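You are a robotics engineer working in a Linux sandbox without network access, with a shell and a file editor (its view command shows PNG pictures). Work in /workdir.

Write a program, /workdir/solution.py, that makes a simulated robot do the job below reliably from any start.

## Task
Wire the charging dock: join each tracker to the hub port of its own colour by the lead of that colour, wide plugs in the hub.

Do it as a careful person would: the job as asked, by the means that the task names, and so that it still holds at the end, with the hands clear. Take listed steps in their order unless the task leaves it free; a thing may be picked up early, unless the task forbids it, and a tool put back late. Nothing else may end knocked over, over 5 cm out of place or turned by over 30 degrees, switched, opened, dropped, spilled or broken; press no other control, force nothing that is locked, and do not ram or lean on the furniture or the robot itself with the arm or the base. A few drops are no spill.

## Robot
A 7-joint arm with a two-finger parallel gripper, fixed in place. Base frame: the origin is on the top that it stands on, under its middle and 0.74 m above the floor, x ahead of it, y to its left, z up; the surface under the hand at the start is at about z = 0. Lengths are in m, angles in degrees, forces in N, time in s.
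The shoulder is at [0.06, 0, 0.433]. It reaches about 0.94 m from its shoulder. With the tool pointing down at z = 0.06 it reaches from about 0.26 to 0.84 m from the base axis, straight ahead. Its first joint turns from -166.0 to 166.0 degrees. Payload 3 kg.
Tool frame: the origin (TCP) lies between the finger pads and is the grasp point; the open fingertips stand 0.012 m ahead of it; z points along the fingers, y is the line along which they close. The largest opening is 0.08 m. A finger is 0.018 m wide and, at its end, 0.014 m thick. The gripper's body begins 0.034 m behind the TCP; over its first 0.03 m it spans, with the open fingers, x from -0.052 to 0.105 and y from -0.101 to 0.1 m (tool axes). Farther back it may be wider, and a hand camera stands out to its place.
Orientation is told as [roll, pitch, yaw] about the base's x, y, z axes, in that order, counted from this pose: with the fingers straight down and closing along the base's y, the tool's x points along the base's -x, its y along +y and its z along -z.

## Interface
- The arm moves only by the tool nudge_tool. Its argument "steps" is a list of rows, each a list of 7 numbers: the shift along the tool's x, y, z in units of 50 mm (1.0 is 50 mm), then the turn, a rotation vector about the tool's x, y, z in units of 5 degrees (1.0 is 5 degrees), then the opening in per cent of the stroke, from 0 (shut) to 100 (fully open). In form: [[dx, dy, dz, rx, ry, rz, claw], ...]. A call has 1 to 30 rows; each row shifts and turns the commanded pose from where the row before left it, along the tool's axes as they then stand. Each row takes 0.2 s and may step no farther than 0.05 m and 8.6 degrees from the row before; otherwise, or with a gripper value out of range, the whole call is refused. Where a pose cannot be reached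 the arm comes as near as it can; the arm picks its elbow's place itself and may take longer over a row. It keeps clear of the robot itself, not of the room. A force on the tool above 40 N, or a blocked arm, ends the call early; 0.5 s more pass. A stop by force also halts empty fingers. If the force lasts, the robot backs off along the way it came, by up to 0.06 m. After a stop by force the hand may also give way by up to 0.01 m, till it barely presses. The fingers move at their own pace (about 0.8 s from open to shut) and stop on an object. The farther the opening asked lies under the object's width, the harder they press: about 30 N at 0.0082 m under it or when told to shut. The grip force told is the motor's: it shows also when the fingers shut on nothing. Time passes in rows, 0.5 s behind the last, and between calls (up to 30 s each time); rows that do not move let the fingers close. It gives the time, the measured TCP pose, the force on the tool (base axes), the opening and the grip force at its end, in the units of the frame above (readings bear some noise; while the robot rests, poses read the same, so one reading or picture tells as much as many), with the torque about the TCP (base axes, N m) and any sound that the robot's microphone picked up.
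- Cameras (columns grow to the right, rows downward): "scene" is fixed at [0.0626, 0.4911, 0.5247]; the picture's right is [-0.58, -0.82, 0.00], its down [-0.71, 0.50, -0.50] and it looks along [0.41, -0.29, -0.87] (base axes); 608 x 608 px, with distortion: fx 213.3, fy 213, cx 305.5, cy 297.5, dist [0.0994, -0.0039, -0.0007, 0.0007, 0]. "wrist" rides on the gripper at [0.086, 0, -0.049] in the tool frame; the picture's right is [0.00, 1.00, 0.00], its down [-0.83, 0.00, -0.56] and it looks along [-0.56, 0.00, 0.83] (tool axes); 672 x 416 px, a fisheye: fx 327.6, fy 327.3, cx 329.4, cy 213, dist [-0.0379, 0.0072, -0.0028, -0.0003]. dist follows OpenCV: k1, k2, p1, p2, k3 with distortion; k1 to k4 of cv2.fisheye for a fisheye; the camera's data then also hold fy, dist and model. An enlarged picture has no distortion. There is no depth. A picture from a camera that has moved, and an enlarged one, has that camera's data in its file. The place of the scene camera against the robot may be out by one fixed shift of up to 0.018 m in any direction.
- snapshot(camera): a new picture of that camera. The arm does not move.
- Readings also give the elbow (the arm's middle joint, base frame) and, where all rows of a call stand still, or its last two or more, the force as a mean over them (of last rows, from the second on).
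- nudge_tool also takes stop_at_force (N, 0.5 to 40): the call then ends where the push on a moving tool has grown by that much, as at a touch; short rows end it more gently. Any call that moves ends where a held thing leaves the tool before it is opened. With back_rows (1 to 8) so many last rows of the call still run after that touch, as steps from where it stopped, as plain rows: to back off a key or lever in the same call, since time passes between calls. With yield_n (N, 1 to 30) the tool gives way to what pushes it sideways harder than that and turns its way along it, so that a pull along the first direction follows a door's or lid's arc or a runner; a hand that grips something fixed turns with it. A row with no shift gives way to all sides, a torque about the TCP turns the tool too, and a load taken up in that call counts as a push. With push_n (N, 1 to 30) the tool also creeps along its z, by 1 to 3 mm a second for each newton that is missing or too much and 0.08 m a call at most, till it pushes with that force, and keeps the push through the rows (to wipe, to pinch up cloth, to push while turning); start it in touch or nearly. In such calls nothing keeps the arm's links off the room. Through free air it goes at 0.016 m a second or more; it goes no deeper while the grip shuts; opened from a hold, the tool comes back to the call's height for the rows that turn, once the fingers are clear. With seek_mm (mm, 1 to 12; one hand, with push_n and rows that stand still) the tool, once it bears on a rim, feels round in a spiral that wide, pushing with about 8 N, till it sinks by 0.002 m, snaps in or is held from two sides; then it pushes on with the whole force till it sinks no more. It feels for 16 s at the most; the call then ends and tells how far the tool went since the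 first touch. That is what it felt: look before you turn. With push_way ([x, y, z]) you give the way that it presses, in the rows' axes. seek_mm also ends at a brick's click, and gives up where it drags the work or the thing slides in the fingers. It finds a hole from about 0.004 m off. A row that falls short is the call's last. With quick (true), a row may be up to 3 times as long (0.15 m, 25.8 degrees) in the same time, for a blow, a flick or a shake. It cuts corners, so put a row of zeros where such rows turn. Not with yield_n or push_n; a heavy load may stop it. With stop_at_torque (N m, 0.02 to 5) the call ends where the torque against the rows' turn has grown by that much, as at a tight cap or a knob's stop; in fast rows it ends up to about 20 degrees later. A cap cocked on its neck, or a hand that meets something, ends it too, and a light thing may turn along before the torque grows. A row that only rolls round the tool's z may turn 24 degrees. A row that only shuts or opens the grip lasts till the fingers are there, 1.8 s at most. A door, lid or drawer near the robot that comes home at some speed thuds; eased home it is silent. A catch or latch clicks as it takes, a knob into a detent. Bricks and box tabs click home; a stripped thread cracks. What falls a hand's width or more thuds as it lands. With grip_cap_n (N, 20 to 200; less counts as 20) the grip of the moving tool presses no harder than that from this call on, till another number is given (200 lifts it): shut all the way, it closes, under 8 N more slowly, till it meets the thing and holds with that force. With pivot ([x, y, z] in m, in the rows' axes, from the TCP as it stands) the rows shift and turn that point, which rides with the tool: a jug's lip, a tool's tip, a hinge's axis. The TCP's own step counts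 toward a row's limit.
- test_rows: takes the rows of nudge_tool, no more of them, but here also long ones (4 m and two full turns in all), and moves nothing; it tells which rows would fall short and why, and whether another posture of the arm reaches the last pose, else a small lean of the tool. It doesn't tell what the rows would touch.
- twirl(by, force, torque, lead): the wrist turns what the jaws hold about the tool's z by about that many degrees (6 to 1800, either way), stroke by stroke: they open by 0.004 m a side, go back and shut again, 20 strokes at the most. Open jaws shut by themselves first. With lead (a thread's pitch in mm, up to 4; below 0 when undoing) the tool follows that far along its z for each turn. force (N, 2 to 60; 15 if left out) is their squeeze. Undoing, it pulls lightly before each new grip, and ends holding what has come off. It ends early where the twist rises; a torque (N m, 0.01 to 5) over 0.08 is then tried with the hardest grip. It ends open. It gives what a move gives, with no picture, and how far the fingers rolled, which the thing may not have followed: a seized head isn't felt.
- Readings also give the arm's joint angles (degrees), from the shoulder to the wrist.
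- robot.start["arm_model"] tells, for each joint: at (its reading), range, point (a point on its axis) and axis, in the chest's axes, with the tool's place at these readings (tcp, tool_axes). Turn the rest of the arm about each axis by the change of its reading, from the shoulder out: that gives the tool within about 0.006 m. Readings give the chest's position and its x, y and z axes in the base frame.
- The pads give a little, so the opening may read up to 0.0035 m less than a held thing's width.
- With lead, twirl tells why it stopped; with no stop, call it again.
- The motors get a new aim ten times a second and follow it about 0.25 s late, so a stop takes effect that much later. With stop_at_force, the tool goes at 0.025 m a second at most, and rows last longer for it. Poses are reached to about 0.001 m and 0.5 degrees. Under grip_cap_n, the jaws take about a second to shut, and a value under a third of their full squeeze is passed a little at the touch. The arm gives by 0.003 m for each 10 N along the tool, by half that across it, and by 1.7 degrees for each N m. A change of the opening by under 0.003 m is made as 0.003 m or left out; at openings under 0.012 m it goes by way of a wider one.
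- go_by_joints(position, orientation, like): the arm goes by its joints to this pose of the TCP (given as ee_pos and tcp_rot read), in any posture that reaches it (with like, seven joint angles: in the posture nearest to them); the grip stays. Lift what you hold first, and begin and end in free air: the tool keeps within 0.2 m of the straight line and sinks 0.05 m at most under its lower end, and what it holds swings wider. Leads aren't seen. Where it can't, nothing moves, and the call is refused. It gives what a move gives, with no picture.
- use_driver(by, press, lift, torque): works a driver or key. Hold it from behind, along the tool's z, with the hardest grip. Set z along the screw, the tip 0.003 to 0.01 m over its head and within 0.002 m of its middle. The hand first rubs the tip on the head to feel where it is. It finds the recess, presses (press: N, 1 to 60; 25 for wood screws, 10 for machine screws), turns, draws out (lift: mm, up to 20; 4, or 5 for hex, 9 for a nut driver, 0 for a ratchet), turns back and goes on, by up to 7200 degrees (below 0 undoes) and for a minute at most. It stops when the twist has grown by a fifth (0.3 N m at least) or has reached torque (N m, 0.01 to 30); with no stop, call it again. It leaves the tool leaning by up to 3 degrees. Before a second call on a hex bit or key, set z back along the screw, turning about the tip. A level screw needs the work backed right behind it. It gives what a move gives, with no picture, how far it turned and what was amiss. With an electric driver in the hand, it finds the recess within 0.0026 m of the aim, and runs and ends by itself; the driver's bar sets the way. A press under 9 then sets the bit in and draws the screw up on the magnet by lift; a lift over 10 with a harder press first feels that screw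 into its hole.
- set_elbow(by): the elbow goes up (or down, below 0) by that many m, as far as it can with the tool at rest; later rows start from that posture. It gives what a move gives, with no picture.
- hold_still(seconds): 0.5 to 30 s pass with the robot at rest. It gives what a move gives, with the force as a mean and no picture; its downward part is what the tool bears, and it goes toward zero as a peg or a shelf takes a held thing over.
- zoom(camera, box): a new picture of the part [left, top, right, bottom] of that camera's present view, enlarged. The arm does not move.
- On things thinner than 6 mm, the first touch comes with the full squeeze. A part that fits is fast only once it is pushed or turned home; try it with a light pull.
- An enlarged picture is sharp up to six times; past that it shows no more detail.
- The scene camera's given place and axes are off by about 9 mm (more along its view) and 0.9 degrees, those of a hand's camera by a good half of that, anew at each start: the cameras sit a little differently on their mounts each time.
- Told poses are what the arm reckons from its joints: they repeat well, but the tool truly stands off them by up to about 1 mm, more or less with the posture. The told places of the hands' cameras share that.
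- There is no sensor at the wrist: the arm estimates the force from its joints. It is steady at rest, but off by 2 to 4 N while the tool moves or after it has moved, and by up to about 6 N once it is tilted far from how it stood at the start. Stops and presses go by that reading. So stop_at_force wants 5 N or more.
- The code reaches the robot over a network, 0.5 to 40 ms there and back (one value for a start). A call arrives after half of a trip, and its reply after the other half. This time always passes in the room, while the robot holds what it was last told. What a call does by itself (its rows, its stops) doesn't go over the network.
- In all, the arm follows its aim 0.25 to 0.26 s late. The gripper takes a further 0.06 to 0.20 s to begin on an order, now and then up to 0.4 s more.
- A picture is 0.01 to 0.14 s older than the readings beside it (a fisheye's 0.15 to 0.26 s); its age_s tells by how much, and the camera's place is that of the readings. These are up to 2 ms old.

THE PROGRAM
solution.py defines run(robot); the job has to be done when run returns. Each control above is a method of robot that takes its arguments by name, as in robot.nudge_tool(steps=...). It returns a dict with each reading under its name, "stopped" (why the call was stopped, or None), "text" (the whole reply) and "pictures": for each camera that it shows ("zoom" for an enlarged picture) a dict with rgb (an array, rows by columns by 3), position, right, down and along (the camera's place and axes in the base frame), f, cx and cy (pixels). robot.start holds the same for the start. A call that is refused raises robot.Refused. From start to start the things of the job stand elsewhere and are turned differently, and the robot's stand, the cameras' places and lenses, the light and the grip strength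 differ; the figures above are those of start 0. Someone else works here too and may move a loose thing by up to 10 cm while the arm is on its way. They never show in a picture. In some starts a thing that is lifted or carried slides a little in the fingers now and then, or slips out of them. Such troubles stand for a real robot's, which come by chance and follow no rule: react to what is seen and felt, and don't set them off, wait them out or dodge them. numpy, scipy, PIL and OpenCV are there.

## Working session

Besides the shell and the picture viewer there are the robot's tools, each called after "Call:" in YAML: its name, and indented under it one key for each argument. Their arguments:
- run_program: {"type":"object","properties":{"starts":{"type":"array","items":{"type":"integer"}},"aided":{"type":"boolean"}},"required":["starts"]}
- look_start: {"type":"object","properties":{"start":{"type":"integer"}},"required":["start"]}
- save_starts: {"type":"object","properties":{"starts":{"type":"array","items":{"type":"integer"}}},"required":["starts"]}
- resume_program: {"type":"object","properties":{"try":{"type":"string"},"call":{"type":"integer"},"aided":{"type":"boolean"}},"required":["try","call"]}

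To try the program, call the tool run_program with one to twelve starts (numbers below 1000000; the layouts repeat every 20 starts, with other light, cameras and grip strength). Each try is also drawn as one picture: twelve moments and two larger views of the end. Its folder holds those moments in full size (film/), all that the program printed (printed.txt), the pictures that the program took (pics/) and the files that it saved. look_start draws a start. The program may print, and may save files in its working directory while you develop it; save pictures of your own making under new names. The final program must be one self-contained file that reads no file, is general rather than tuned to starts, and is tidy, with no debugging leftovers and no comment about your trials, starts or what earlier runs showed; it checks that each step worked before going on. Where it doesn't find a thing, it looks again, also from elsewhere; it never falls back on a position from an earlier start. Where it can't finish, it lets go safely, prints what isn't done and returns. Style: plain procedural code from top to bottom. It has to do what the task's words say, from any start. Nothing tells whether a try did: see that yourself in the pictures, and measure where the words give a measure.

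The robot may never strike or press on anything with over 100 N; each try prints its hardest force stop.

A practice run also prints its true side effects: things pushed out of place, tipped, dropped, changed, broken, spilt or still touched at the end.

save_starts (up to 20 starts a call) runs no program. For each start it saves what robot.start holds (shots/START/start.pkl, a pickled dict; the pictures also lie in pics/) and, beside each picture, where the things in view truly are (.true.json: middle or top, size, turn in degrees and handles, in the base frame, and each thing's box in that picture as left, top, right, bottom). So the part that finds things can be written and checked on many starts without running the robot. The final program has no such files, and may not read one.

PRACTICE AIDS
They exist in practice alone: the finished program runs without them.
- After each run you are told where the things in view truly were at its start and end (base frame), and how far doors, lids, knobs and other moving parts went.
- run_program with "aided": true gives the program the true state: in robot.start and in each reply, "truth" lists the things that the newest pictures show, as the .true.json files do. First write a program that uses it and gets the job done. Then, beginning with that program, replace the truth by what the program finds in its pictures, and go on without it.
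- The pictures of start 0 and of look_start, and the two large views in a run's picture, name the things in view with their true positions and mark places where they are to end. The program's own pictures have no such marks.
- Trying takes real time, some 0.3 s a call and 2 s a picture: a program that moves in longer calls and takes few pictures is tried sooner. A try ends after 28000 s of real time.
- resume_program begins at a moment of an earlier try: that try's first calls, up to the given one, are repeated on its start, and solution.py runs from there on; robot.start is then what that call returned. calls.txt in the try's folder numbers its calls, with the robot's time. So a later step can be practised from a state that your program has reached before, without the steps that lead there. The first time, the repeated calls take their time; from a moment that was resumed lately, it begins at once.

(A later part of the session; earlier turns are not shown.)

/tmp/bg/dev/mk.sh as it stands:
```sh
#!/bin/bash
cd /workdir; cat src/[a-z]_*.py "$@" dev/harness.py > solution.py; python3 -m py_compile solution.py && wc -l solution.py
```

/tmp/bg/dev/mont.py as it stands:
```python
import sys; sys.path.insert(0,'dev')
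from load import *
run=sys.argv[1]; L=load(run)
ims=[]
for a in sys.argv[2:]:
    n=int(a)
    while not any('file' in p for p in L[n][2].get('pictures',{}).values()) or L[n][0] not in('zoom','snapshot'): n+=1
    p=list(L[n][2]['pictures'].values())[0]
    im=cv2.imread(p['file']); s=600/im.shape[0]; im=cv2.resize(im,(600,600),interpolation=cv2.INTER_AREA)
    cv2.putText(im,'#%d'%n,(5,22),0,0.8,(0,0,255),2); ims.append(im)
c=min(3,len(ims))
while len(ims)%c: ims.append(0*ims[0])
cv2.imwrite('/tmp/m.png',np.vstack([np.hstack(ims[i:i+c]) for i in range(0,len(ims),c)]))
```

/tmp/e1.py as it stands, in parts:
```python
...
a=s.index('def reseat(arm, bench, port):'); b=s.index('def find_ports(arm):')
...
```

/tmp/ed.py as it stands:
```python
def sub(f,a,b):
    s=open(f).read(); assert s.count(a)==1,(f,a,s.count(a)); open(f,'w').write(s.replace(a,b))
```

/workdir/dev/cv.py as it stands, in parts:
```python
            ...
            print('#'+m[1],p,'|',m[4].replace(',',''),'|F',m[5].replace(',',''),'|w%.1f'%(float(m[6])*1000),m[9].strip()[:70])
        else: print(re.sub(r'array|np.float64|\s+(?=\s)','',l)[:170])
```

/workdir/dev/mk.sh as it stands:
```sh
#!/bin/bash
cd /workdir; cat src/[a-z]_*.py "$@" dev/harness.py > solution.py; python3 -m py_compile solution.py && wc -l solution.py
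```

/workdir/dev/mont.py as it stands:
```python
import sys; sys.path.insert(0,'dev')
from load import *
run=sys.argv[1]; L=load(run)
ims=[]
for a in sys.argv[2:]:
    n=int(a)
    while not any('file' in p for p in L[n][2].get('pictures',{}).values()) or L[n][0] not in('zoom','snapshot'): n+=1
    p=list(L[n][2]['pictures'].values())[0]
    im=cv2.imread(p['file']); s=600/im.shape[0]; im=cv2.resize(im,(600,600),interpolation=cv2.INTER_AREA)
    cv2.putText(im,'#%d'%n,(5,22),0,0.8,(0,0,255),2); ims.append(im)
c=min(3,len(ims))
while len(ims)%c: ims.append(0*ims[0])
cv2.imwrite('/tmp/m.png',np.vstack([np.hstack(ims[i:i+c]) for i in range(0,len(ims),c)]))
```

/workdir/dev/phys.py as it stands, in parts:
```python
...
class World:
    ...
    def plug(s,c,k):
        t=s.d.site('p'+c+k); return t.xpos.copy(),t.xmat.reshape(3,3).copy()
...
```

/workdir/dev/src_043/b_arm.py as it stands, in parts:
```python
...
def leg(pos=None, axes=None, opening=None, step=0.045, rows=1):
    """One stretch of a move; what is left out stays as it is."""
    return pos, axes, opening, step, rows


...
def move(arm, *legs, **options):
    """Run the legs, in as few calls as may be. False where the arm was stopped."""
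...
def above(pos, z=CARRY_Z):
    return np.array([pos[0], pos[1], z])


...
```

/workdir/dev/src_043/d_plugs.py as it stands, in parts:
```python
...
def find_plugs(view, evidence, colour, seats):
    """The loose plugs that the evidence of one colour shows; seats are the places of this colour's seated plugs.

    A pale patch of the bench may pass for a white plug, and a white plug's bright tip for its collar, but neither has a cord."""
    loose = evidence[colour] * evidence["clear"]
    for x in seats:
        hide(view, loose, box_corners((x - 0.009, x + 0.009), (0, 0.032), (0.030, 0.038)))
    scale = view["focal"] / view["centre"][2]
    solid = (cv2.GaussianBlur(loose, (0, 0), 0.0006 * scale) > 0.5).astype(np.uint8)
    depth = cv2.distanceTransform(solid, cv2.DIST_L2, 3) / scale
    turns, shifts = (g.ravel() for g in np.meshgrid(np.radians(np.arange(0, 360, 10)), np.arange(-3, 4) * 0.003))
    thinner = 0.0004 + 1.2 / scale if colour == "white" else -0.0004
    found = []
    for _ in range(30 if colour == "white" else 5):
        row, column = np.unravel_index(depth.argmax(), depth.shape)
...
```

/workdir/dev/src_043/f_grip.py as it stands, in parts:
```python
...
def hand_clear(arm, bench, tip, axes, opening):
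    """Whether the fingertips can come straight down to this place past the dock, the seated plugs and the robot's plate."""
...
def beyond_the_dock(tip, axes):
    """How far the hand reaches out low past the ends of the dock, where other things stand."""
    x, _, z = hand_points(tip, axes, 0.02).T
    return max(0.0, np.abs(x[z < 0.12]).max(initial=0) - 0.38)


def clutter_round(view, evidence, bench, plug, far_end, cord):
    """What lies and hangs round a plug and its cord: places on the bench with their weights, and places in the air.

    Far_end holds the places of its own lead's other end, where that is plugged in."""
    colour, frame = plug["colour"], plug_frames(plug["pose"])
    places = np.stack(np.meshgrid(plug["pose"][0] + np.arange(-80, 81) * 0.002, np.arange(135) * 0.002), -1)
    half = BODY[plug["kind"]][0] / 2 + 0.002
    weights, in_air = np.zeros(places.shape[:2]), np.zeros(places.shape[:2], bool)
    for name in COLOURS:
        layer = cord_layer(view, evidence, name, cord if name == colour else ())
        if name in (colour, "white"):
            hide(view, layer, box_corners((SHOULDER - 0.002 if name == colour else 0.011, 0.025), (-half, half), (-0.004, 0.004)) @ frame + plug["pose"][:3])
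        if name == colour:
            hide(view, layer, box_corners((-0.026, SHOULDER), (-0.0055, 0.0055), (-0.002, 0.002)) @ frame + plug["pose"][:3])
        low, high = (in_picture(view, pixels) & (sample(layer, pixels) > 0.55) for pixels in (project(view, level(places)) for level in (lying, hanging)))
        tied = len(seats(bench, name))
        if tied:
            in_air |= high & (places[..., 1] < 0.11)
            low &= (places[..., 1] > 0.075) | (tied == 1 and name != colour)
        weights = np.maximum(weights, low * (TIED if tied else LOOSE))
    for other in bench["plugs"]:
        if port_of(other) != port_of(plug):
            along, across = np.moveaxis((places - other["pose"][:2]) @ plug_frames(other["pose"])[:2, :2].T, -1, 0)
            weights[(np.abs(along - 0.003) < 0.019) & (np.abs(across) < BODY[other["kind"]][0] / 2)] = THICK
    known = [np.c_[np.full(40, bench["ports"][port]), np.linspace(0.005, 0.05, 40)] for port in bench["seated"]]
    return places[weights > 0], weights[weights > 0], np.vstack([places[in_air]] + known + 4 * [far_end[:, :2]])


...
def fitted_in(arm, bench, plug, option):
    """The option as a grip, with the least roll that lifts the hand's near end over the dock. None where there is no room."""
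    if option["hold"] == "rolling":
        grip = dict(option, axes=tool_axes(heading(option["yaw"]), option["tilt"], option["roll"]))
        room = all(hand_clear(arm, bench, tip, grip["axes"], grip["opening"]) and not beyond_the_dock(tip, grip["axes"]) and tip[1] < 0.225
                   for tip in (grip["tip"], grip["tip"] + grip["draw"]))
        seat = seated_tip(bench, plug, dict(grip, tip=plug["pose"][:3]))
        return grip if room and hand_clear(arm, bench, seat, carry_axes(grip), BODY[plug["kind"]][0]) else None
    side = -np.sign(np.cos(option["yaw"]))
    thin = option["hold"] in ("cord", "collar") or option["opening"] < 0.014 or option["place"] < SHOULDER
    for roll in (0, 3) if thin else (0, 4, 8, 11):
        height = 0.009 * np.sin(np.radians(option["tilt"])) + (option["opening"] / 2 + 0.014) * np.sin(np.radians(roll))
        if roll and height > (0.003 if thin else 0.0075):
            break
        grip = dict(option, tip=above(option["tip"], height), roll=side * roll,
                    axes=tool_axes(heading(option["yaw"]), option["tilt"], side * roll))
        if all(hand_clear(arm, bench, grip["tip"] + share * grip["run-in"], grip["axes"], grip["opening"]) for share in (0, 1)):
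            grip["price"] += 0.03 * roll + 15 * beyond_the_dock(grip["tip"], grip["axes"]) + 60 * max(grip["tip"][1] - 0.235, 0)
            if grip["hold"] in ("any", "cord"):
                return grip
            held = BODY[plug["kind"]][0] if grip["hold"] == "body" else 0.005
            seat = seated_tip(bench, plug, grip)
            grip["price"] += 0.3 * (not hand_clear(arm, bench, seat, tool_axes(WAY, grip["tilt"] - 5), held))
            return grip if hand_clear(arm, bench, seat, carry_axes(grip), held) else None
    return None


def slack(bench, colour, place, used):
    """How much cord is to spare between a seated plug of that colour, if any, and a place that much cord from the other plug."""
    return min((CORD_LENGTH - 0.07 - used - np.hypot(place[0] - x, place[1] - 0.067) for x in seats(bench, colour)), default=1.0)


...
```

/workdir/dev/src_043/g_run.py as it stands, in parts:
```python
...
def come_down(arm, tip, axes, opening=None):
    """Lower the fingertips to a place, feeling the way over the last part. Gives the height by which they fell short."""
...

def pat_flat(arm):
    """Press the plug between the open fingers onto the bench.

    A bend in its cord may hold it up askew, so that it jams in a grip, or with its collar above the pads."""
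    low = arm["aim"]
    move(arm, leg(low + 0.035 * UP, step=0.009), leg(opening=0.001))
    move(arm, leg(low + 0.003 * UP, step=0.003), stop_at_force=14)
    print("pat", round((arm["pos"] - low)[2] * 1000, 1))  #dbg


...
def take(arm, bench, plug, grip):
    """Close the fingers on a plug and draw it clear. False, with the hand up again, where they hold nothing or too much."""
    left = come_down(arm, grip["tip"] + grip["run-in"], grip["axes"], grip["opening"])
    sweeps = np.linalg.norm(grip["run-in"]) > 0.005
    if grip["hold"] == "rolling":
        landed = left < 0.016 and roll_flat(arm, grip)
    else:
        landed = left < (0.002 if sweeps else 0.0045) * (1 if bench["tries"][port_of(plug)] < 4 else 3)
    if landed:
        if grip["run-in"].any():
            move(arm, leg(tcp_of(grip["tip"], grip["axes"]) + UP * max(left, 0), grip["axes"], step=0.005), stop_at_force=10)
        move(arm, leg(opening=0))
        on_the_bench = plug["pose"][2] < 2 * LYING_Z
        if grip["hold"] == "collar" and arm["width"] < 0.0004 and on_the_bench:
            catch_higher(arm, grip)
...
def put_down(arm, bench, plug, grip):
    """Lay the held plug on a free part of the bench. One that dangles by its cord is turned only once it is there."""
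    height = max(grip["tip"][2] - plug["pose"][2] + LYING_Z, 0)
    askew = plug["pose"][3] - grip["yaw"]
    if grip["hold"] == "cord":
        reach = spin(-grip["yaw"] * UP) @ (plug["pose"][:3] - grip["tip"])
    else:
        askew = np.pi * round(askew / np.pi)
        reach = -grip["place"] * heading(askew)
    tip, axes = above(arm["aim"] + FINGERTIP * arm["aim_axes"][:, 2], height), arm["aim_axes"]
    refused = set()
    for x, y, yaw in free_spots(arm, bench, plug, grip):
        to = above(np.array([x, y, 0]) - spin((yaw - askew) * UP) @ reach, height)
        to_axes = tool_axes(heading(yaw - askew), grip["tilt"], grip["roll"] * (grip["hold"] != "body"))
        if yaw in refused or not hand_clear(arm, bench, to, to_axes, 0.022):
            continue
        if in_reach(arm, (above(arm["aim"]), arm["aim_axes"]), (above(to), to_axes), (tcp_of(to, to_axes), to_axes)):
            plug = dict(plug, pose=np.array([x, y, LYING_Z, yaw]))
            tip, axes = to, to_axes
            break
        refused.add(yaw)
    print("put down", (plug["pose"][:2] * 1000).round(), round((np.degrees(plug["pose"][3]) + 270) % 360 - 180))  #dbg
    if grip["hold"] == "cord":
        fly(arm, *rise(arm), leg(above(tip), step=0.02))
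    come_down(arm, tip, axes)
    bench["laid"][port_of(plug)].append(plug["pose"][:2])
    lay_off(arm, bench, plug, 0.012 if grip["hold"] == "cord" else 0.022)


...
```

View /tmp/m.png

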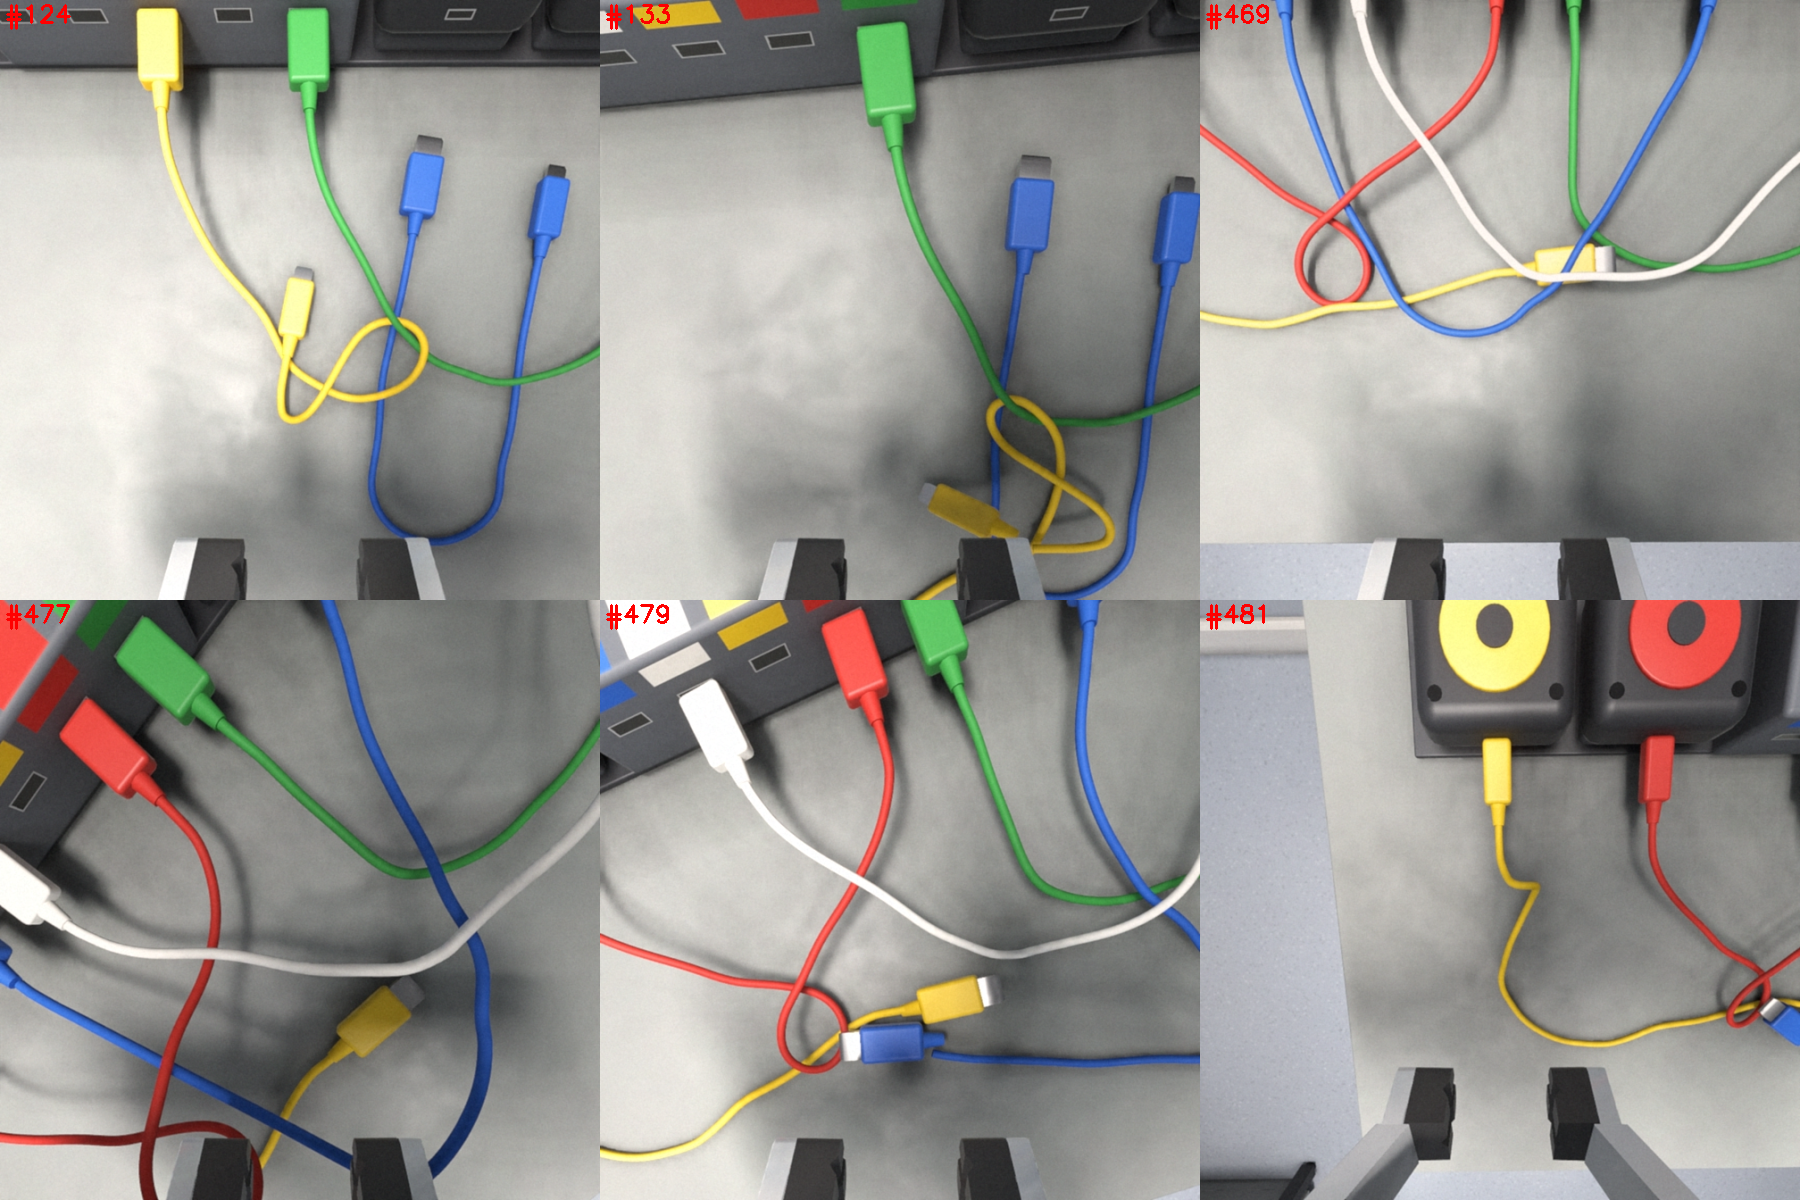

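```bash
cd /workdir; cat dev/load.py; cat > dev/pops.py <<'E'
import sys,re,glob
for run in sys.argv[1:]:
    try: lines=open(run+'/trace.txt').read().split('\n')
    except: continue
    for i,l in enumerate(lines):
        if l.startswith('  #') and ('pop' in l or 'passed its limit' in l):
            j=i
            while j>0 and not lines[j].startswith('====='): j-=1
            if 'unplug' in lines[j] and 'limit' not in l: continue
            ctx=[x[:40] for x in lines[j:i] if not x.startswith('  #')]
            prev=[x for x in lines[max(0,i-4):i] if x.startswith('  #') and ' F ' in x][-2:]
            print(run[5:], '|', ctx[0][6:], '|', ctx[-1])
            for x in prev+[l]: print('      ', re.sub(r'\[[-\d, ]+\] ','',x)[:150])
E
python3 dev/pops.py runs/038_* runs/041_* runs/042_* runs/043_*
```

```text
import pickle, glob, cv2, numpy as np
def load(run):
    L=[]; f=open(run+'/log.pkl','rb')
    while True:
        try: L.append(pickle.load(f))
        except EOFError: break
    files=sorted(x for x in glob.glob(run+'/pics/*.png') if not x.split('/')[-1].startswith('000'))
    k=0
    for n,kw,r in L[1:]:
        for c,p in r.get('pictures',{}).items():
            if k<len(files): p['file']=files[k]
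            k+=1
    return L
def pics(L):
    out=[]
    for n,kw,r in L[1:]:
        for c,p in r.get('pictures',{}).items():
            if 'file' in p: out.append(p)
    return out
def rgb(p):
    return dict(p,rgb=cv2.imread(p['file'])[:,:,::-1].copy())
def src(*names):
    return ''.join(open('src/'+n).read() for n in names)
038_start240 | blue narrow 0.61 [-116.8  187.5] - | grip any at 0 tilt 7 turn 15 roll 0 open
         #137 222.4 [0.1493, 0.4704, 0.0654] [0.3, 8.3, -64.6] F [0.0, -0.1, 0.0] w 0.0214 0.0 pop 
038_start240 | blue wide 0.98 [-35.1  23.2] 2 Fal | arch 0.93 [ 3. -1. 11.]
         #180 282.7 [0.1498, 0.3923, 0.1317] [0.0, 22.2, 89.8] F [0.6, 0.3, -0.5] w 0.026 0.1  
         #182 285.9 [0.1758, 0.3689, 0.0567] [0.0, 20.0, 147.2] F [-0.4, 0.8, 0.8] w 0.012 0.0  
         #183 288.5 [0.1745, 0.3699, 0.0148] [0.0, 20.0, 147.2] F [0.4, 1.6, -0.6] w 0.012 0.1  stopped in row 9: the force on the tool passed its limit at 4
038_start246 | blue wide 0.97 [-111.4   55.1] -10 | grip body at 0 tilt 14 turn 0 roll 0 ope
         #97 164.5 [0.2138, 0.2785, 0.0559] [-0.2, 14.2, 80.3] F [-0.6, -0.1, -1.0] w 0.022 0.0  
         #98 167.0 [0.2139, 0.2785, 0.0146] [-0.2, 14.2, 80.2] F [0.0, 0.5, 0.3] w 0.022 0.1  stopped in row 9: the force on the tool passed its limit at 40 
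038_start250 | white wide 0.71 [-244.8   98.1] 13 | take failed 1.5 0.0151
         #176 274.1 [0.1284, 0.3793, 0.0132] [-0.1, 7.0, 102.6] F [0.3, -4.1, 3.1] w 0.0151 42.8  
         #177 275.3 [0.1289, 0.3793, 0.0132] [-0.1, 7.0, 102.7] F [0.8, -3.0, 2.2] w 0.022 0.1  
         #178 277.4 [0.1283, 0.381, 0.0891] [-0.2, 6.9, 102.7] F [1.1, -1.6, 2.4] w 0.0259 0.0 pop 
038_start251 | red wide 0.97 [240.6  90.4] 34 Fal | seek  4.3 [0.0041, -0.003, -0.0032]
         #188 299.8 [0.3461, 0.3222, 0.035] [-2.0, 21.0, 90.1] F [0.5, 0.8, -0.5] w 0.005 34.0  
         #189 317.1 [0.3495, 0.3166, 0.0322] [-2.6, 19.3, 89.3] F [-4.2, 10.5, -5.2] w 0.0053 34.1  
         #190 319.0 [0.3486, 0.3166, 0.0334] [-2.9, 20.4, 89.4] F [-1.4, 6.2, -1.5] w 0.0053 34.2  stopped in row 6: the force on the tool passed its limit a
038_start252 | blue wide 0.97 [-122.4   41.9] -2  | grip body at 0 tilt 14 turn 0 roll 0 ope
         #133 203.5 [0.2523, 0.3169, 0.0571] [-0.1, 14.0, 88.3] F [-0.2, -0.2, 0.5] w 0.0223 0.0  
         #134 206.1 [0.2525, 0.3169, 0.0141] [-0.1, 14.0, 88.3] F [0.6, 0.8, 0.7] w 0.0223 0.1  stopped in row 9: the force on the tool passed its limit at 4
041_start260 | white wide 0.78 [-236.6   55.3] 5  | arch 0.93 [ 0. -0.  5.]
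         #226 343.8 [-0.0091, 0.417, 0.1293] [0.0, 25.6, 89.8] F [2.1, -0.7, -0.1] w 0.0259 0.1  
         #228 345.9 [0.0349, 0.3661, 0.0561] [0.0, 6.8, 95.3] F [0.2, 0.2, 0.1] w 0.013 0.0  
         #229 348.5 [0.0346, 0.3656, 0.0134] [0.0, 6.8, 95.3] F [0.0, 0.3, 1.0] w 0.013 0.0  stopped in row 9: the force on the tool passed its limit at 40 N
041_start264 | blue wide 0.96 [-101.8   49.6] 6 F | grip body at 0 tilt 14 turn 0 roll 0 ope
         #129 211.4 [0.2734, 0.3252, 0.0574] [0.0, 14.4, 95.6] F [1.4, -1.0, 1.5] w 0.0221 0.0  
         #130 214.0 [0.2736, 0.3249, 0.014] [0.0, 14.4, 95.6] F [1.3, -0.4, 0.6] w 0.0221 0.0  stopped in row 9: the force on the tool passed its limit at 40
041_start264 | white wide 0.74 [25.8 25. ] 21 Fal | short 0.7
         #445 747.7 [0.3984, 0.3107, 0.0236] [0.2, 35.0, 90.9] F [3.7, 29.9, -4.8] w 0.005 34.0  
         #446 748.4 [0.3985, 0.3107, 0.0236] [0.2, 34.8, 90.8] F [5.4, 5.6, -0.2] w 0.005 34.1  
         #447 750.4 [0.3992, 0.3105, 0.0248] [0.1, 36.3, 91.5] F [3.0, -0.4, -0.4] w 0.0048 34.4  stopped in row 6: the force on the tool passed its limit at
041_start264 | white narrow 0.41 [-40.3 102.2] 22 | grip rolling at -1 tilt 2 turn 0 roll -1
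         #504 833.0 [0.3456, 0.3801, 0.057] [16.0, 1.7, 112.6] F [2.1, -0.2, 1.7] w 0.0134 0.0  
         #505 835.6 [0.346, 0.3799, 0.0218] [16.0, 1.7, 112.5] F [1.1, 0.8, 1.1] w 0.0122 2.5  stopped in row 9: the force on the tool changed by as much as 
         #506 839.7 [0.3289, 0.372, 0.0124] [0.0, 2.1, 111.8] F [0.7, -0.1, 0.3] w 0.0139 0.0  stopped in row 15: the force on the tool passed its limit at 4
041_start264 | white narrow 0.41 [-40.3 102.2] 22 | grip rolling at -1 tilt 2 turn 0 roll -1
         #505 835.6 [0.346, 0.3799, 0.0218] [16.0, 1.7, 112.5] F [1.1, 0.8, 1.1] w 0.0122 2.5  stopped in row 9: the force on the tool changed by as much as 
         #506 839.7 [0.3289, 0.372, 0.0124] [0.0, 2.1, 111.8] F [0.7, -0.1, 0.3] w 0.0139 0.0  stopped in row 15: the force on the tool passed its limit at 4
         #507 840.3 [0.3294, 0.3727, 0.0125] [0.0, 2.1, 111.8] F [0.8, 0.4, 0.9] w 0.013 0.2  stopped in row 1: the force on the tool passed its limit at 40 
041_start276 | red wide 0.95 [227.  100.5] 33 Fal | grip collar at -23 tilt 7 turn 0 roll 0 
         #194 294.1 [0.5883, 0.3936, 0.0569] [-0.2, 7.2, 123.1] F [0.9, -1.1, 1.0] w 0.0124 0.0  
         #195 296.6 [0.5873, 0.3922, 0.0135] [-0.1, 7.2, 123.1] F [1.7, -0.3, 0.9] w 0.0122 0.1  stopped in row 9: the force on the tool passed its limit at 
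042_start264 | green narrow proud | ===== green narrow proud
         #512 771.5 [0.1161, 0.3167, 0.0368] [-0.3, 23.0, 85.2] F [1.4, -0.4, 0.0] w 0.0046 33.9  
         #513 773.2 [0.1129, 0.3169, 0.0367] [-0.3, 23.0, 89.5] F [2.4, -0.1, 0.0] w 0.0046 34.0  
         #514 774.7 [0.1132, 0.3365, 0.0374] [-0.3, 23.1, 89.6] F [0.4, -0.9, 0.5] w 0.0046 34.0 pop 
042_start288 | yellow narrow 0.91 [-61.1 106. ] - | grip body at 0 tilt 14 turn 0 roll 0 ope
         #92 147.2 [0.2148, 0.3294, 0.0564] [-0.2, 14.2, 53.4] F [0.9, -0.3, -0.7] w 0.018 0.0  
         #93 149.7 [0.215, 0.3294, 0.0143] [-0.2, 14.2, 53.5] F [0.7, -0.4, -0.6] w 0.018 0.0  stopped in row 9: the force on the tool passed its limit at 40
042_start294 | white narrow 0.86 [-134.    32.4]  | arch 0.0 [ 0. -0.  1.]
         #266 415.4 [0.2598, 0.3381, 0.0145] [-0.4, 7.2, 62.5] F [0.8, -0.5, 5.2] w 0.0126 0.1  
         #267 416.3 [0.2598, 0.3379, 0.0147] [-0.4, 7.1, 62.4] F [2.6, 0.1, 4.6] w 0.0029 36.0  
         #268 420.8 [0.287, 0.3916, 0.0534] [-0.4, 7.2, 62.4] F [2.2, -2.0, 0.6] w 0.0029 36.3 pop 
042_start296 | white wide 0.8 [-264.8   91.2] 21  | grip collar at -23 tilt 7 turn 0 roll 0 
         #180 269.0 [0.1013, 0.3875, 0.0904] [0.0, 7.3, 110.9] F [0.6, -0.3, 1.2] w 0.0127 0.0  
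         #181 272.9 [0.1012, 0.3871, 0.0132] [0.0, 7.4, 110.8] F [1.2, -1.5, -0.6] w 0.0127 0.1  stopped in row 16: the force on the tool passed its limit at
042_start298 | yellow narrow 0.59 [-91.7 107.9] - | grip body at 0 tilt 14 turn 0 roll 0 ope
         #327 517.6 [0.2857, 0.3751, 0.0568] [0.1, 13.9, -59.7] F [-3.0, -0.7, 1.1] w 0.018 0.1  
         #328 520.5 [0.2864, 0.3764, 0.0159] [0.2, 13.9, -59.7] F [-2.4, -2.6, 2.2] w 0.018 0.1  stopped in row 9: the force on the tool changed by as much a
         #329 521.8 [0.285, 0.3759, 0.0159] [0.1, 13.9, -59.6] F [-4.2, -2.3, 1.5] w 0.0096 38.9  stopped in row 1: the force on the tool passed its limit at
042_start298 | yellow narrow 0.73 [-154.9  175.8] | grip rolling at 0 tilt 9 turn 0 roll 16 
         #382 606.8 [0.216, 0.4575, 0.0568] [-16.2, 8.9, 28.7] F [-2.6, 0.4, 0.1] w 0.0132 0.0  
         #383 609.3 [0.2171, 0.4572, 0.0203] [-16.2, 8.8, 28.8] F [-2.6, -0.4, 3.2] w 0.0132 0.0  stopped in row 9: the force on the tool changed by as much 
         #384 610.2 [0.2171, 0.457, 0.0207] [-16.3, 8.7, 28.7] F [-0.8, -1.4, 1.1] w 0.0132 0.1  stopped in row 2: the force on the tool passed its limit at 
043_start306 | yellow narrow 0.68 [-54.2 110.9] - | take failed 0.2 0.0117
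         #130 182.9 [0.2731, 0.3583, 0.014] [0.0, 7.0, 80.6] F [-0.9, -1.2, -1.1] w 0.0169 0.1  
         #131 185.0 [0.2728, 0.3576, 0.0892] [0.1, 7.1, 80.3] F [0.8, -5.6, -4.1] w 0.0255 0.0  
         #132 186.4 [0.275, 0.3731, 0.104] [0.9, 27.5, 86.0] F [-0.1, -0.7, -1.1] w 0.026 0.1 pop, thud stopped in row 5: the force on the tool passed its li
043_start306 | yellow narrow unplug | put down [-170.  170.] -34
         #322 467.7 [0.5141, 0.2687, 0.0419] [0.2, 14.0, 90.2] F [-0.8, -1.7, -1.4] w 0.0114 37.6 pop 
         #324 471.3 [0.1579, 0.3977, 0.0568] [0.0, 14.0, 56.0] F [-0.1, -0.1, -0.7] w 0.0114 36.7  
         #325 473.8 [0.1583, 0.3979, 0.0142] [0.0, 14.0, 55.5] F [-0.9, 0.6, -1.4] w 0.0114 36.8  stopped in row 9: the force on the tool passed its limit at
043_start306 | yellow wide 0.0 [-78.3 116.7] -70  | take failed 0.2 0.002
         #474 708.9 [0.3494, 0.3653, 0.0503] [-0.7, 20.9, 11.1] F [-4.1, -4.2, -0.8] w 0.0125 0.0  
         #475 710.8 [0.3486, 0.362, 0.0865] [-1.1, 20.9, 10.6] F [-4.3, -21.1, -7.7] w 0.0231 0.1  
         #476 712.3 [0.3355, 0.3615, 0.0957] [-5.5, 25.8, 38.3] F [4.5, -14.2, -7.1] w 0.0238 0.1  stopped in row 5: the force on the tool passed its limit a
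043_start306 | yellow wide 0.0 [-78.3 116.7] -70  | take failed 0.2 0.002
         #475 710.8 [0.3486, 0.362, 0.0865] [-1.1, 20.9, 10.6] F [-4.3, -21.1, -7.7] w 0.0231 0.1  
         #476 712.3 [0.3355, 0.3615, 0.0957] [-5.5, 25.8, 38.3] F [4.5, -14.2, -7.1] w 0.0238 0.1  stopped in row 5: the force on the tool passed its limit a
         #478 714.1 [0.3374, 0.3761, 0.106] [-4.7, 29.9, 63.5] F [-0.4, 0.1, -1.0] w 0.0222 0.1 pop, thud stopped in row 5: the force on the tool passed its 
043_start310 | white wide 0.7 [-243.3   96. ] 12  | take failed 0.1 0.0151
         #161 244.8 [0.129, 0.3762, 0.0133] [0.1, 7.2, 102.6] F [-1.1, -0.2, -0.2] w 0.0151 41.3  
         #162 245.9 [0.1291, 0.3756, 0.0134] [0.1, 7.2, 102.6] F [-0.9, 0.4, 0.0] w 0.0219 0.0  
         #163 248.0 [0.129, 0.3772, 0.091] [0.0, 7.0, 102.6] F [-3.0, -0.6, -0.8] w 0.0259 0.0 pop 
043_start313 | green wide 0.98 [-68.3  84.4] 47 F | grip body at -3 tilt 25 turn 0 roll 0 op
         #47 63.0 [0.3104, 0.3531, 0.0569] [-0.2, 25.0, 136.5] F [0.5, -1.5, 0.3] w 0.0223 0.0  
         #48 65.6 [0.3109, 0.3521, 0.0151] [-0.1, 25.1, 136.4] F [0.9, 0.4, 0.7] w 0.0223 0.1  stopped in row 9: the force on the tool passed its limit at 40
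043_start317 | red narrow 0.93 [176.4  73.3] 66 F | arch 0.95 [ 2. -1.  9.]
         #177 314.8 [0.417, 0.4241, 0.1257] [-0.1, 27.7, 89.8] F [0.3, 0.6, -1.0] w 0.0257 0.0  
         #179 317.6 [0.4468, 0.4064, 0.0564] [0.0, 6.9, 142.2] F [0.0, 0.2, -0.1] w 0.0127 0.0  
         #180 320.2 [0.4469, 0.4062, 0.0138] [-0.1, 6.9, 142.1] F [-0.4, -0.1, 0.3] w 0.0127 0.0  stopped in row 9: the force on the tool passed its limit at
```

```bash
cd /workdir; python3 dev/mont.py runs/043_start306 300 313 315 317 339 341
```

```text
(no output)
```

View /tmp/m.png

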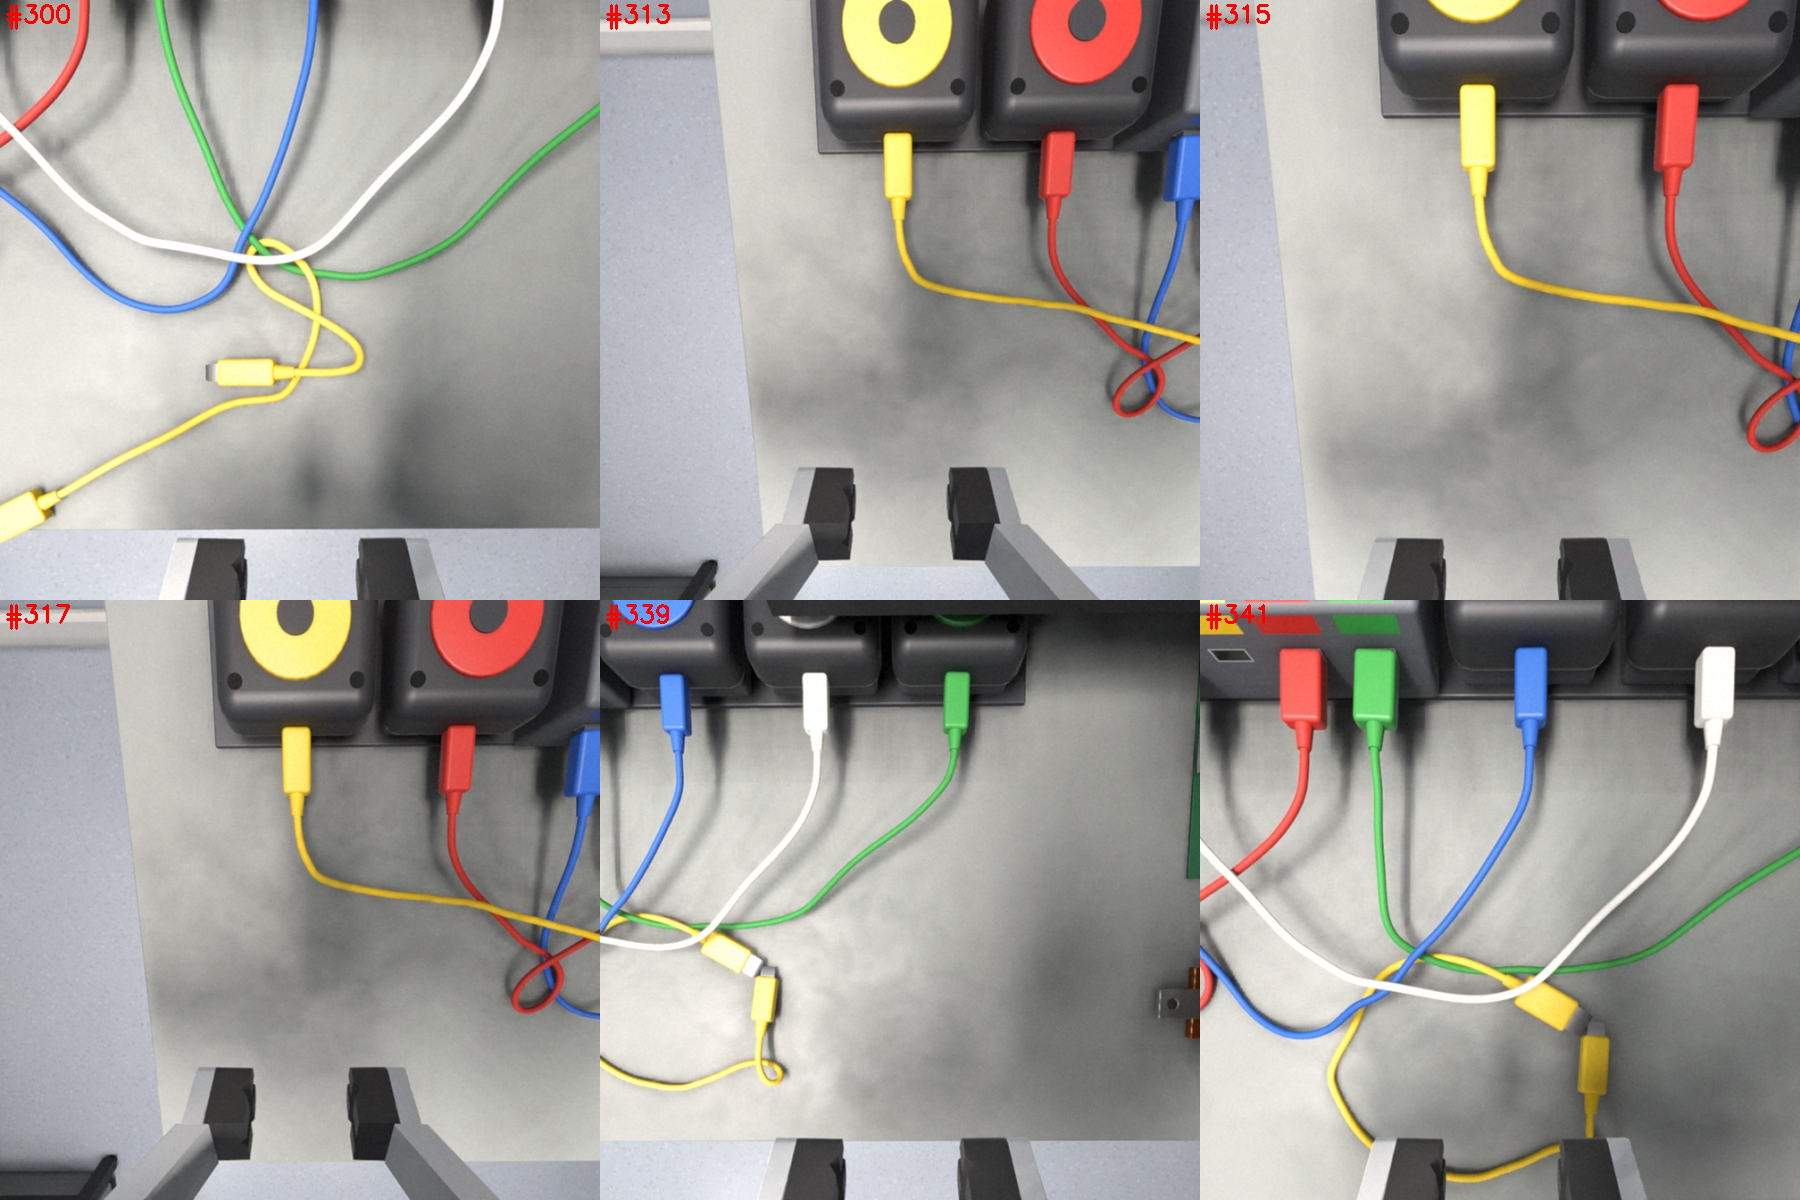

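```bash
cd /workdir; cat /tmp/ed.py; python3 - <<'E'
import sys; sys.path.insert(0,'/tmp')
from ed import sub
sub('src/d_plugs.py','(x - 0.009, x + 0.009), (0, 0.032), (0.030, 0.038)','(x - 0.009, x + 0.009), (0, 0.038), (0.030, 0.038)')
sub('src/f_grip.py','''            grip["price"] += 0.03 * roll + 15 * beyond_the_dock(grip["tip"], grip["axes"]) + 60 * max(grip["tip"][1] - 0.235, 0)
''','''            beyond = max(beyond_the_dock(grip["tip"] + share * grip["run-in"], grip["axes"]) for share in (0, 1))
            grip["price"] += 0.03 * roll + 100 * beyond + 60 * max(grip["tip"][1] - 0.235, 0)
''')
sub('src/f_grip.py','''        if slack(bench, plug["colour"], grip["tip"] + shift, grip["cord"]) > least \\
                and all(hand_clear(arm, bench, grip["tip"] + lift + share * shift, grip["axes"], 0.016) for share in (0.5, 1)):
''','''        if slack(bench, plug["colour"], grip["tip"] + shift, grip["cord"]) > least \\
                and all(has_room(arm, bench, grip["tip"] + lift + share * shift, grip["axes"], 0.016) for share in (0.5, 1)):
''')
sub('src/f_grip.py','''        room = all(hand_clear(arm, bench, tip, grip["axes"], grip["opening"]) and not beyond_the_dock(tip, grip["axes"]) and tip[1] < 0.225
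                   for tip in (grip["tip"], grip["tip"] + grip["draw"]))
''','''        room = all(has_room(arm, bench, tip, grip["axes"], grip["opening"]) and tip[1] < 0.225
                   for tip in (grip["tip"], grip["tip"] + grip["draw"]))
''')
sub('src/f_grip.py','''def clutter_round(''','''def has_room(arm, bench, tip, axes, opening):
    return hand_clear(arm, bench, tip, axes, opening) and not beyond_the_dock(tip, axes)


def clutter_round(''')
sub('src/g_run.py','if yaw in refused or not hand_clear(arm, bench, to, to_axes, 0.022):','if yaw in refused or not has_room(arm, bench, to, to_axes, 0.022):')
sub('src/g_run.py','''    """Close the fingers on a plug and draw it clear. False, with the hand up again, where they hold nothing or too much."""
    left = come_down(arm, grip["tip"] + grip["run-in"], grip["axes"], grip["opening"])
    sweeps = np.linalg.norm(grip["run-in"]) > 0.005
''','''    """Close the fingers on a plug and draw it clear. False, with the hand up again, where they hold nothing or too much.

    Fingers that failed go back to where they landed before they rise, since a cord that they drew taut would cling to them."""
    left = come_down(arm, grip["tip"] + grip["run-in"], grip["axes"], grip["opening"])
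    landing, sweeps = arm["aim"], np.linalg.norm(grip["run-in"]) > 0.005
''')
sub('src/g_run.py','''            pat_flat(arm)
    else: print''','''            pat_flat(arm)
        elif "draw" not in grip:
            move(arm, leg(above(landing, arm["aim"][2]), step=0.008))
    else: print''')
E
grep -n "def beyond_the_dock" -A5 src/f_grip.py; python3 dev/wshow.py 2>&1 | tail -3; sed -n 1,60p dev/wtest.py
```

```text
def sub(f,a,b):
    s=open(f).read(); assert s.count(a)==1,(f,a,s.count(a)); open(f,'w').write(s.replace(a,b))
26:def beyond_the_dock(tip, axes):
27-    """How far the hand reaches out low past the ends of the dock, where other things stand."""
28-    x, _, z = hand_points(tip, axes, 0.02).T
29-    return max(0.0, np.abs(x[z < 0.12]).max(initial=0) - 0.38)
30-
31-
    import sys,pickle,glob; sys.path.insert(0,'dev'); SRC=sys.argv[1]
                                                          ~~~~~~~~^^^
IndexError: list index out of range
import sys,pickle,glob; sys.path.insert(0,'dev'); SRC=sys.argv[1]
exec(open('dev/rp.py').read().split("if __name__")[0].replace("'src/","SRC+'/"))
D=pickle.load(open('dev/wset.pkl','rb')); R=[]; false=[]
for run,n,v,T in D:
    ev=bench_evidence(v)
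    F=[p for p in find_plugs(v,ev,'white',[]) if plainly_seen(v,ev,p['pose'][:3],0.012) and abs(p['pose'][0])<.4 and p['pose'][1]<.29]
    for kind,t in T.items():
        if not plainly_seen(v,ev,t[:3],0.016): continue
        near=[p for p in F if np.linalg.norm(p['pose'][:2]-t[:2])<.008]
        bright=np.median(sample(v['rgb'].min(2),project(v,t[:3]+0.025*np.array([heading(a) for a in np.arange(12)*.52]))))
        if near: p=max(near,key=lambda p:p['score']); R.append((p['score'],(p['wideness']>0)==(kind=='wide') and not p['on edge'],np.linalg.norm(p['pose'][:2]-t[:2])*1000,abs((p['pose'][3]-t[3]+np.pi)%(2*np.pi)-np.pi),bright))
        else: R.append((0,0,0,0,bright))
        if R[-1][0]<.65 or not R[-1][1] or R[-1][3]>.15: print('  ',run[5:],n,kind,np.round(R[-1],2))
    false+=[(run[5:],n,round(p['score'],2)) for p in F if all(np.linalg.norm(p['pose'][:2]-t[:2])>.008 for t in T.values())]
a=np.array(R); print(len(a),'found',(a[:,0]>0).sum(),'kind',a[:,1].sum(),'scores',np.percentile(a[:,0],[3,10,25,50]).round(2),'err',np.percentile(a[:,2],[50,90]).round(2),'false',false); print(np.percentile(a[:,4],[10,50,75,90]))
```

Call:
save_starts:
  starts: [330,331,332,333,334,335,336,337,338,339,340,341,342,343,345,346,347,348,349,350]

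```text
shots/330: start.pkl, pics/000_scene.true.json, pics/000_wrist.true.json
shots/331: start.pkl, pics/000_scene.true.json, pics/000_wrist.true.json
shots/332: start.pkl, pics/000_scene.true.json, pics/000_wrist.true.json
shots/333: start.pkl, pics/000_scene.true.json, pics/000_wrist.true.json
shots/334: start.pkl, pics/000_scene.true.json, pics/000_wrist.true.json
shots/335: start.pkl, pics/000_scene.true.json, pics/000_wrist.true.json
shots/336: start.pkl, pics/000_scene.true.json, pics/000_wrist.true.json
shots/337: start.pkl, pics/000_scene.true.json, pics/000_wrist.true.json
shots/338: start.pkl, pics/000_scene.true.json, pics/000_wrist.true.json
shots/339: start.pkl, pics/000_scene.true.json, pics/000_wrist.true.json
shots/340: start.pkl, pics/000_scene.true.json, pics/000_wrist.true.json
shots/341: start.pkl, pics/000_scene.true.json, pics/000_wrist.true.json
shots/342: start.pkl, pics/000_scene.true.json, pics/000_wrist.true.json
shots/343: start.pkl, pics/000_scene.true.json, pics/000_wrist.true.json
shots/345: start.pkl, pics/000_scene.true.json, pics/000_wrist.true.json
shots/346: start.pkl, pics/000_scene.true.json, pics/000_wrist.true.json
shots/347: start.pkl, pics/000_scene.true.json, pics/000_wrist.true.json
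shots/348: start.pkl, pics/000_scene.true.json, pics/000_wrist.true.json
shots/349: start.pkl, pics/000_scene.true.json, pics/000_wrist.true.json
shots/350: start.pkl, pics/000_scene.true.json, pics/000_wrist.true.json
```

Call:
save_starts:
  starts: [351,352,353,354,355,356,357,358,359,360,361,362,363,364,365,366,367,368,369,370]

```text
shots/351: start.pkl, pics/000_scene.true.json, pics/000_wrist.true.json
shots/352: start.pkl, pics/000_scene.true.json, pics/000_wrist.true.json
shots/353: start.pkl, pics/000_scene.true.json, pics/000_wrist.true.json
shots/354: start.pkl, pics/000_scene.true.json, pics/000_wrist.true.json
shots/355: start.pkl, pics/000_scene.true.json, pics/000_wrist.true.json
shots/356: start.pkl, pics/000_scene.true.json, pics/000_wrist.true.json
shots/357: start.pkl, pics/000_scene.true.json, pics/000_wrist.true.json
shots/358: start.pkl, pics/000_scene.true.json, pics/000_wrist.true.json
shots/359: start.pkl, pics/000_scene.true.json, pics/000_wrist.true.json
shots/360: start.pkl, pics/000_scene.true.json, pics/000_wrist.true.json
shots/361: start.pkl, pics/000_scene.true.json, pics/000_wrist.true.json
shots/362: start.pkl, pics/000_scene.true.json, pics/000_wrist.true.json
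shots/363: start.pkl, pics/000_scene.true.json, pics/000_wrist.true.json
shots/364: start.pkl, pics/000_scene.true.json, pics/000_wrist.true.json
shots/365: start.pkl, pics/000_scene.true.json, pics/000_wrist.true.json
shots/366: start.pkl, pics/000_scene.true.json, pics/000_wrist.true.json
shots/367: start.pkl, pics/000_scene.true.json, pics/000_wrist.true.json
shots/368: start.pkl, pics/000_scene.true.json, pics/000_wrist.true.json
shots/369: start.pkl, pics/000_scene.true.json, pics/000_wrist.true.json
shots/370: start.pkl, pics/000_scene.true.json, pics/000_wrist.true.json
```

Call:
save_starts:
  starts: [371,372,373,374,375,376,377,378,379,380,381,382,383,384,385,386,387,388,389,390]

```text
shots/371: start.pkl, pics/000_scene.true.json, pics/000_wrist.true.json
shots/372: start.pkl, pics/000_scene.true.json, pics/000_wrist.true.json
shots/373: start.pkl, pics/000_scene.true.json, pics/000_wrist.true.json
shots/374: start.pkl, pics/000_scene.true.json, pics/000_wrist.true.json
shots/375: start.pkl, pics/000_scene.true.json, pics/000_wrist.true.json
shots/376: start.pkl, pics/000_scene.true.json, pics/000_wrist.true.json
shots/377: start.pkl, pics/000_scene.true.json, pics/000_wrist.true.json
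shots/378: start.pkl, pics/000_scene.true.json, pics/000_wrist.true.json
shots/379: start.pkl, pics/000_scene.true.json, pics/000_wrist.true.json
shots/380: start.pkl, pics/000_scene.true.json, pics/000_wrist.true.json
shots/381: start.pkl, pics/000_scene.true.json, pics/000_wrist.true.json
shots/382: start.pkl, pics/000_scene.true.json, pics/000_wrist.true.json
shots/383: start.pkl, pics/000_scene.true.json, pics/000_wrist.true.json
shots/384: start.pkl, pics/000_scene.true.json, pics/000_wrist.true.json
shots/385: start.pkl, pics/000_scene.true.json, pics/000_wrist.true.json
shots/386: start.pkl, pics/000_scene.true.json, pics/000_wrist.true.json
shots/387: start.pkl, pics/000_scene.true.json, pics/000_wrist.true.json
shots/388: start.pkl, pics/000_scene.true.json, pics/000_wrist.true.json
shots/389: start.pkl, pics/000_scene.true.json, pics/000_wrist.true.json
shots/390: start.pkl, pics/000_scene.true.json, pics/000_wrist.true.json
```

```bash
cd /workdir; cat > dev/cams.py <<'E'
import cv2,numpy as np,sys
R=[]
for s in [264]+[s for s in range(330,391) if s!=344]:
    f=f'shots/{s}/pics/000_wrist.png' if s!=264 else 'runs/042_start264/pics/000_wrist.png'
    im=cv2.imread(f).astype(np.float32); c=im[30:380,120:550]
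    g=c.mean(2); grey=c[(c.min(2)>0.65*c.max(2))&(c.max(2)>50)&(c.max(2)<250)]
    cast=np.median(grey/grey.mean(1,keepdims=True),0)
    hp=g-cv2.GaussianBlur(g,(0,0),1.2)
    R.append((s,np.percentile(g,60),(c.min(2)>245).mean()*100,np.ptp(cast),np.median(np.abs(hp)),np.percentile(np.abs(hp),99)/np.percentile(g,60)*100))
R=np.array(R); np.set_printoptions(suppress=True,precision=2,linewidth=200)
for k,n in enumerate(['bright','burnt','cast','grain','sharp'],1):
    o=R[np.argsort(R[:,k])]; print(n,'low',[(int(a[0]),round(a[k],2)) for a in o[:5]],'high',[(int(a[0]),round(a[k],2)) for a in o[-6:]])
print(R[0])
E
python3 dev/cams.py | sed 's/np.float64//g'
```

```text
bright low [(342, (143.33)), (378, (145.0)), (367, (147.0)), (389, (151.33)), (346, (153.67))] high [(264, (214.67)), (369, (215.0)), (377, (219.67)), (356, (223.33)), (370, (229.0)), (352, (236.0))]
burnt low [(335, (0.0)), (338, (0.0)), (341, (0.0)), (349, (0.0)), (380, (0.0))] high [(363, (3.58)), (337, (3.6)), (370, (5.76)), (377, (8.91)), (264, (10.19)), (352, (14.07))]
cast low [(337, (0.0)), (338, (0.01)), (361, (0.01)), (355, (0.01)), (380, (0.01))] high [(386, (0.1)), (376, (0.11)), (362, (0.13)), (378, (0.14)), (360, (0.14)), (351, (0.14))]
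grain low [(387, (0.52)), (332, (0.56)), (349, (0.56)), (372, (0.57)), (343, (0.58))] high [(340, (1.49)), (359, (1.51)), (382, (1.53)), (363, (1.54)), (356, (1.61)), (365, (1.62))]
sharp low [(352, (6.08)), (350, (6.97)), (264, (7.03)), (330, (7.12)), (335, (7.15))] high [(351, (15.36)), (359, (15.46)), (378, (16.07)), (346, (16.25)), (381, (17.04)), (374, (18.88))]
[264.   214.67  10.19   0.03   0.63   7.03]
```

```bash
cd /workdir; cp -r src dev/src_044; dev/mk.sh
```

```text
1863 solution.py
```

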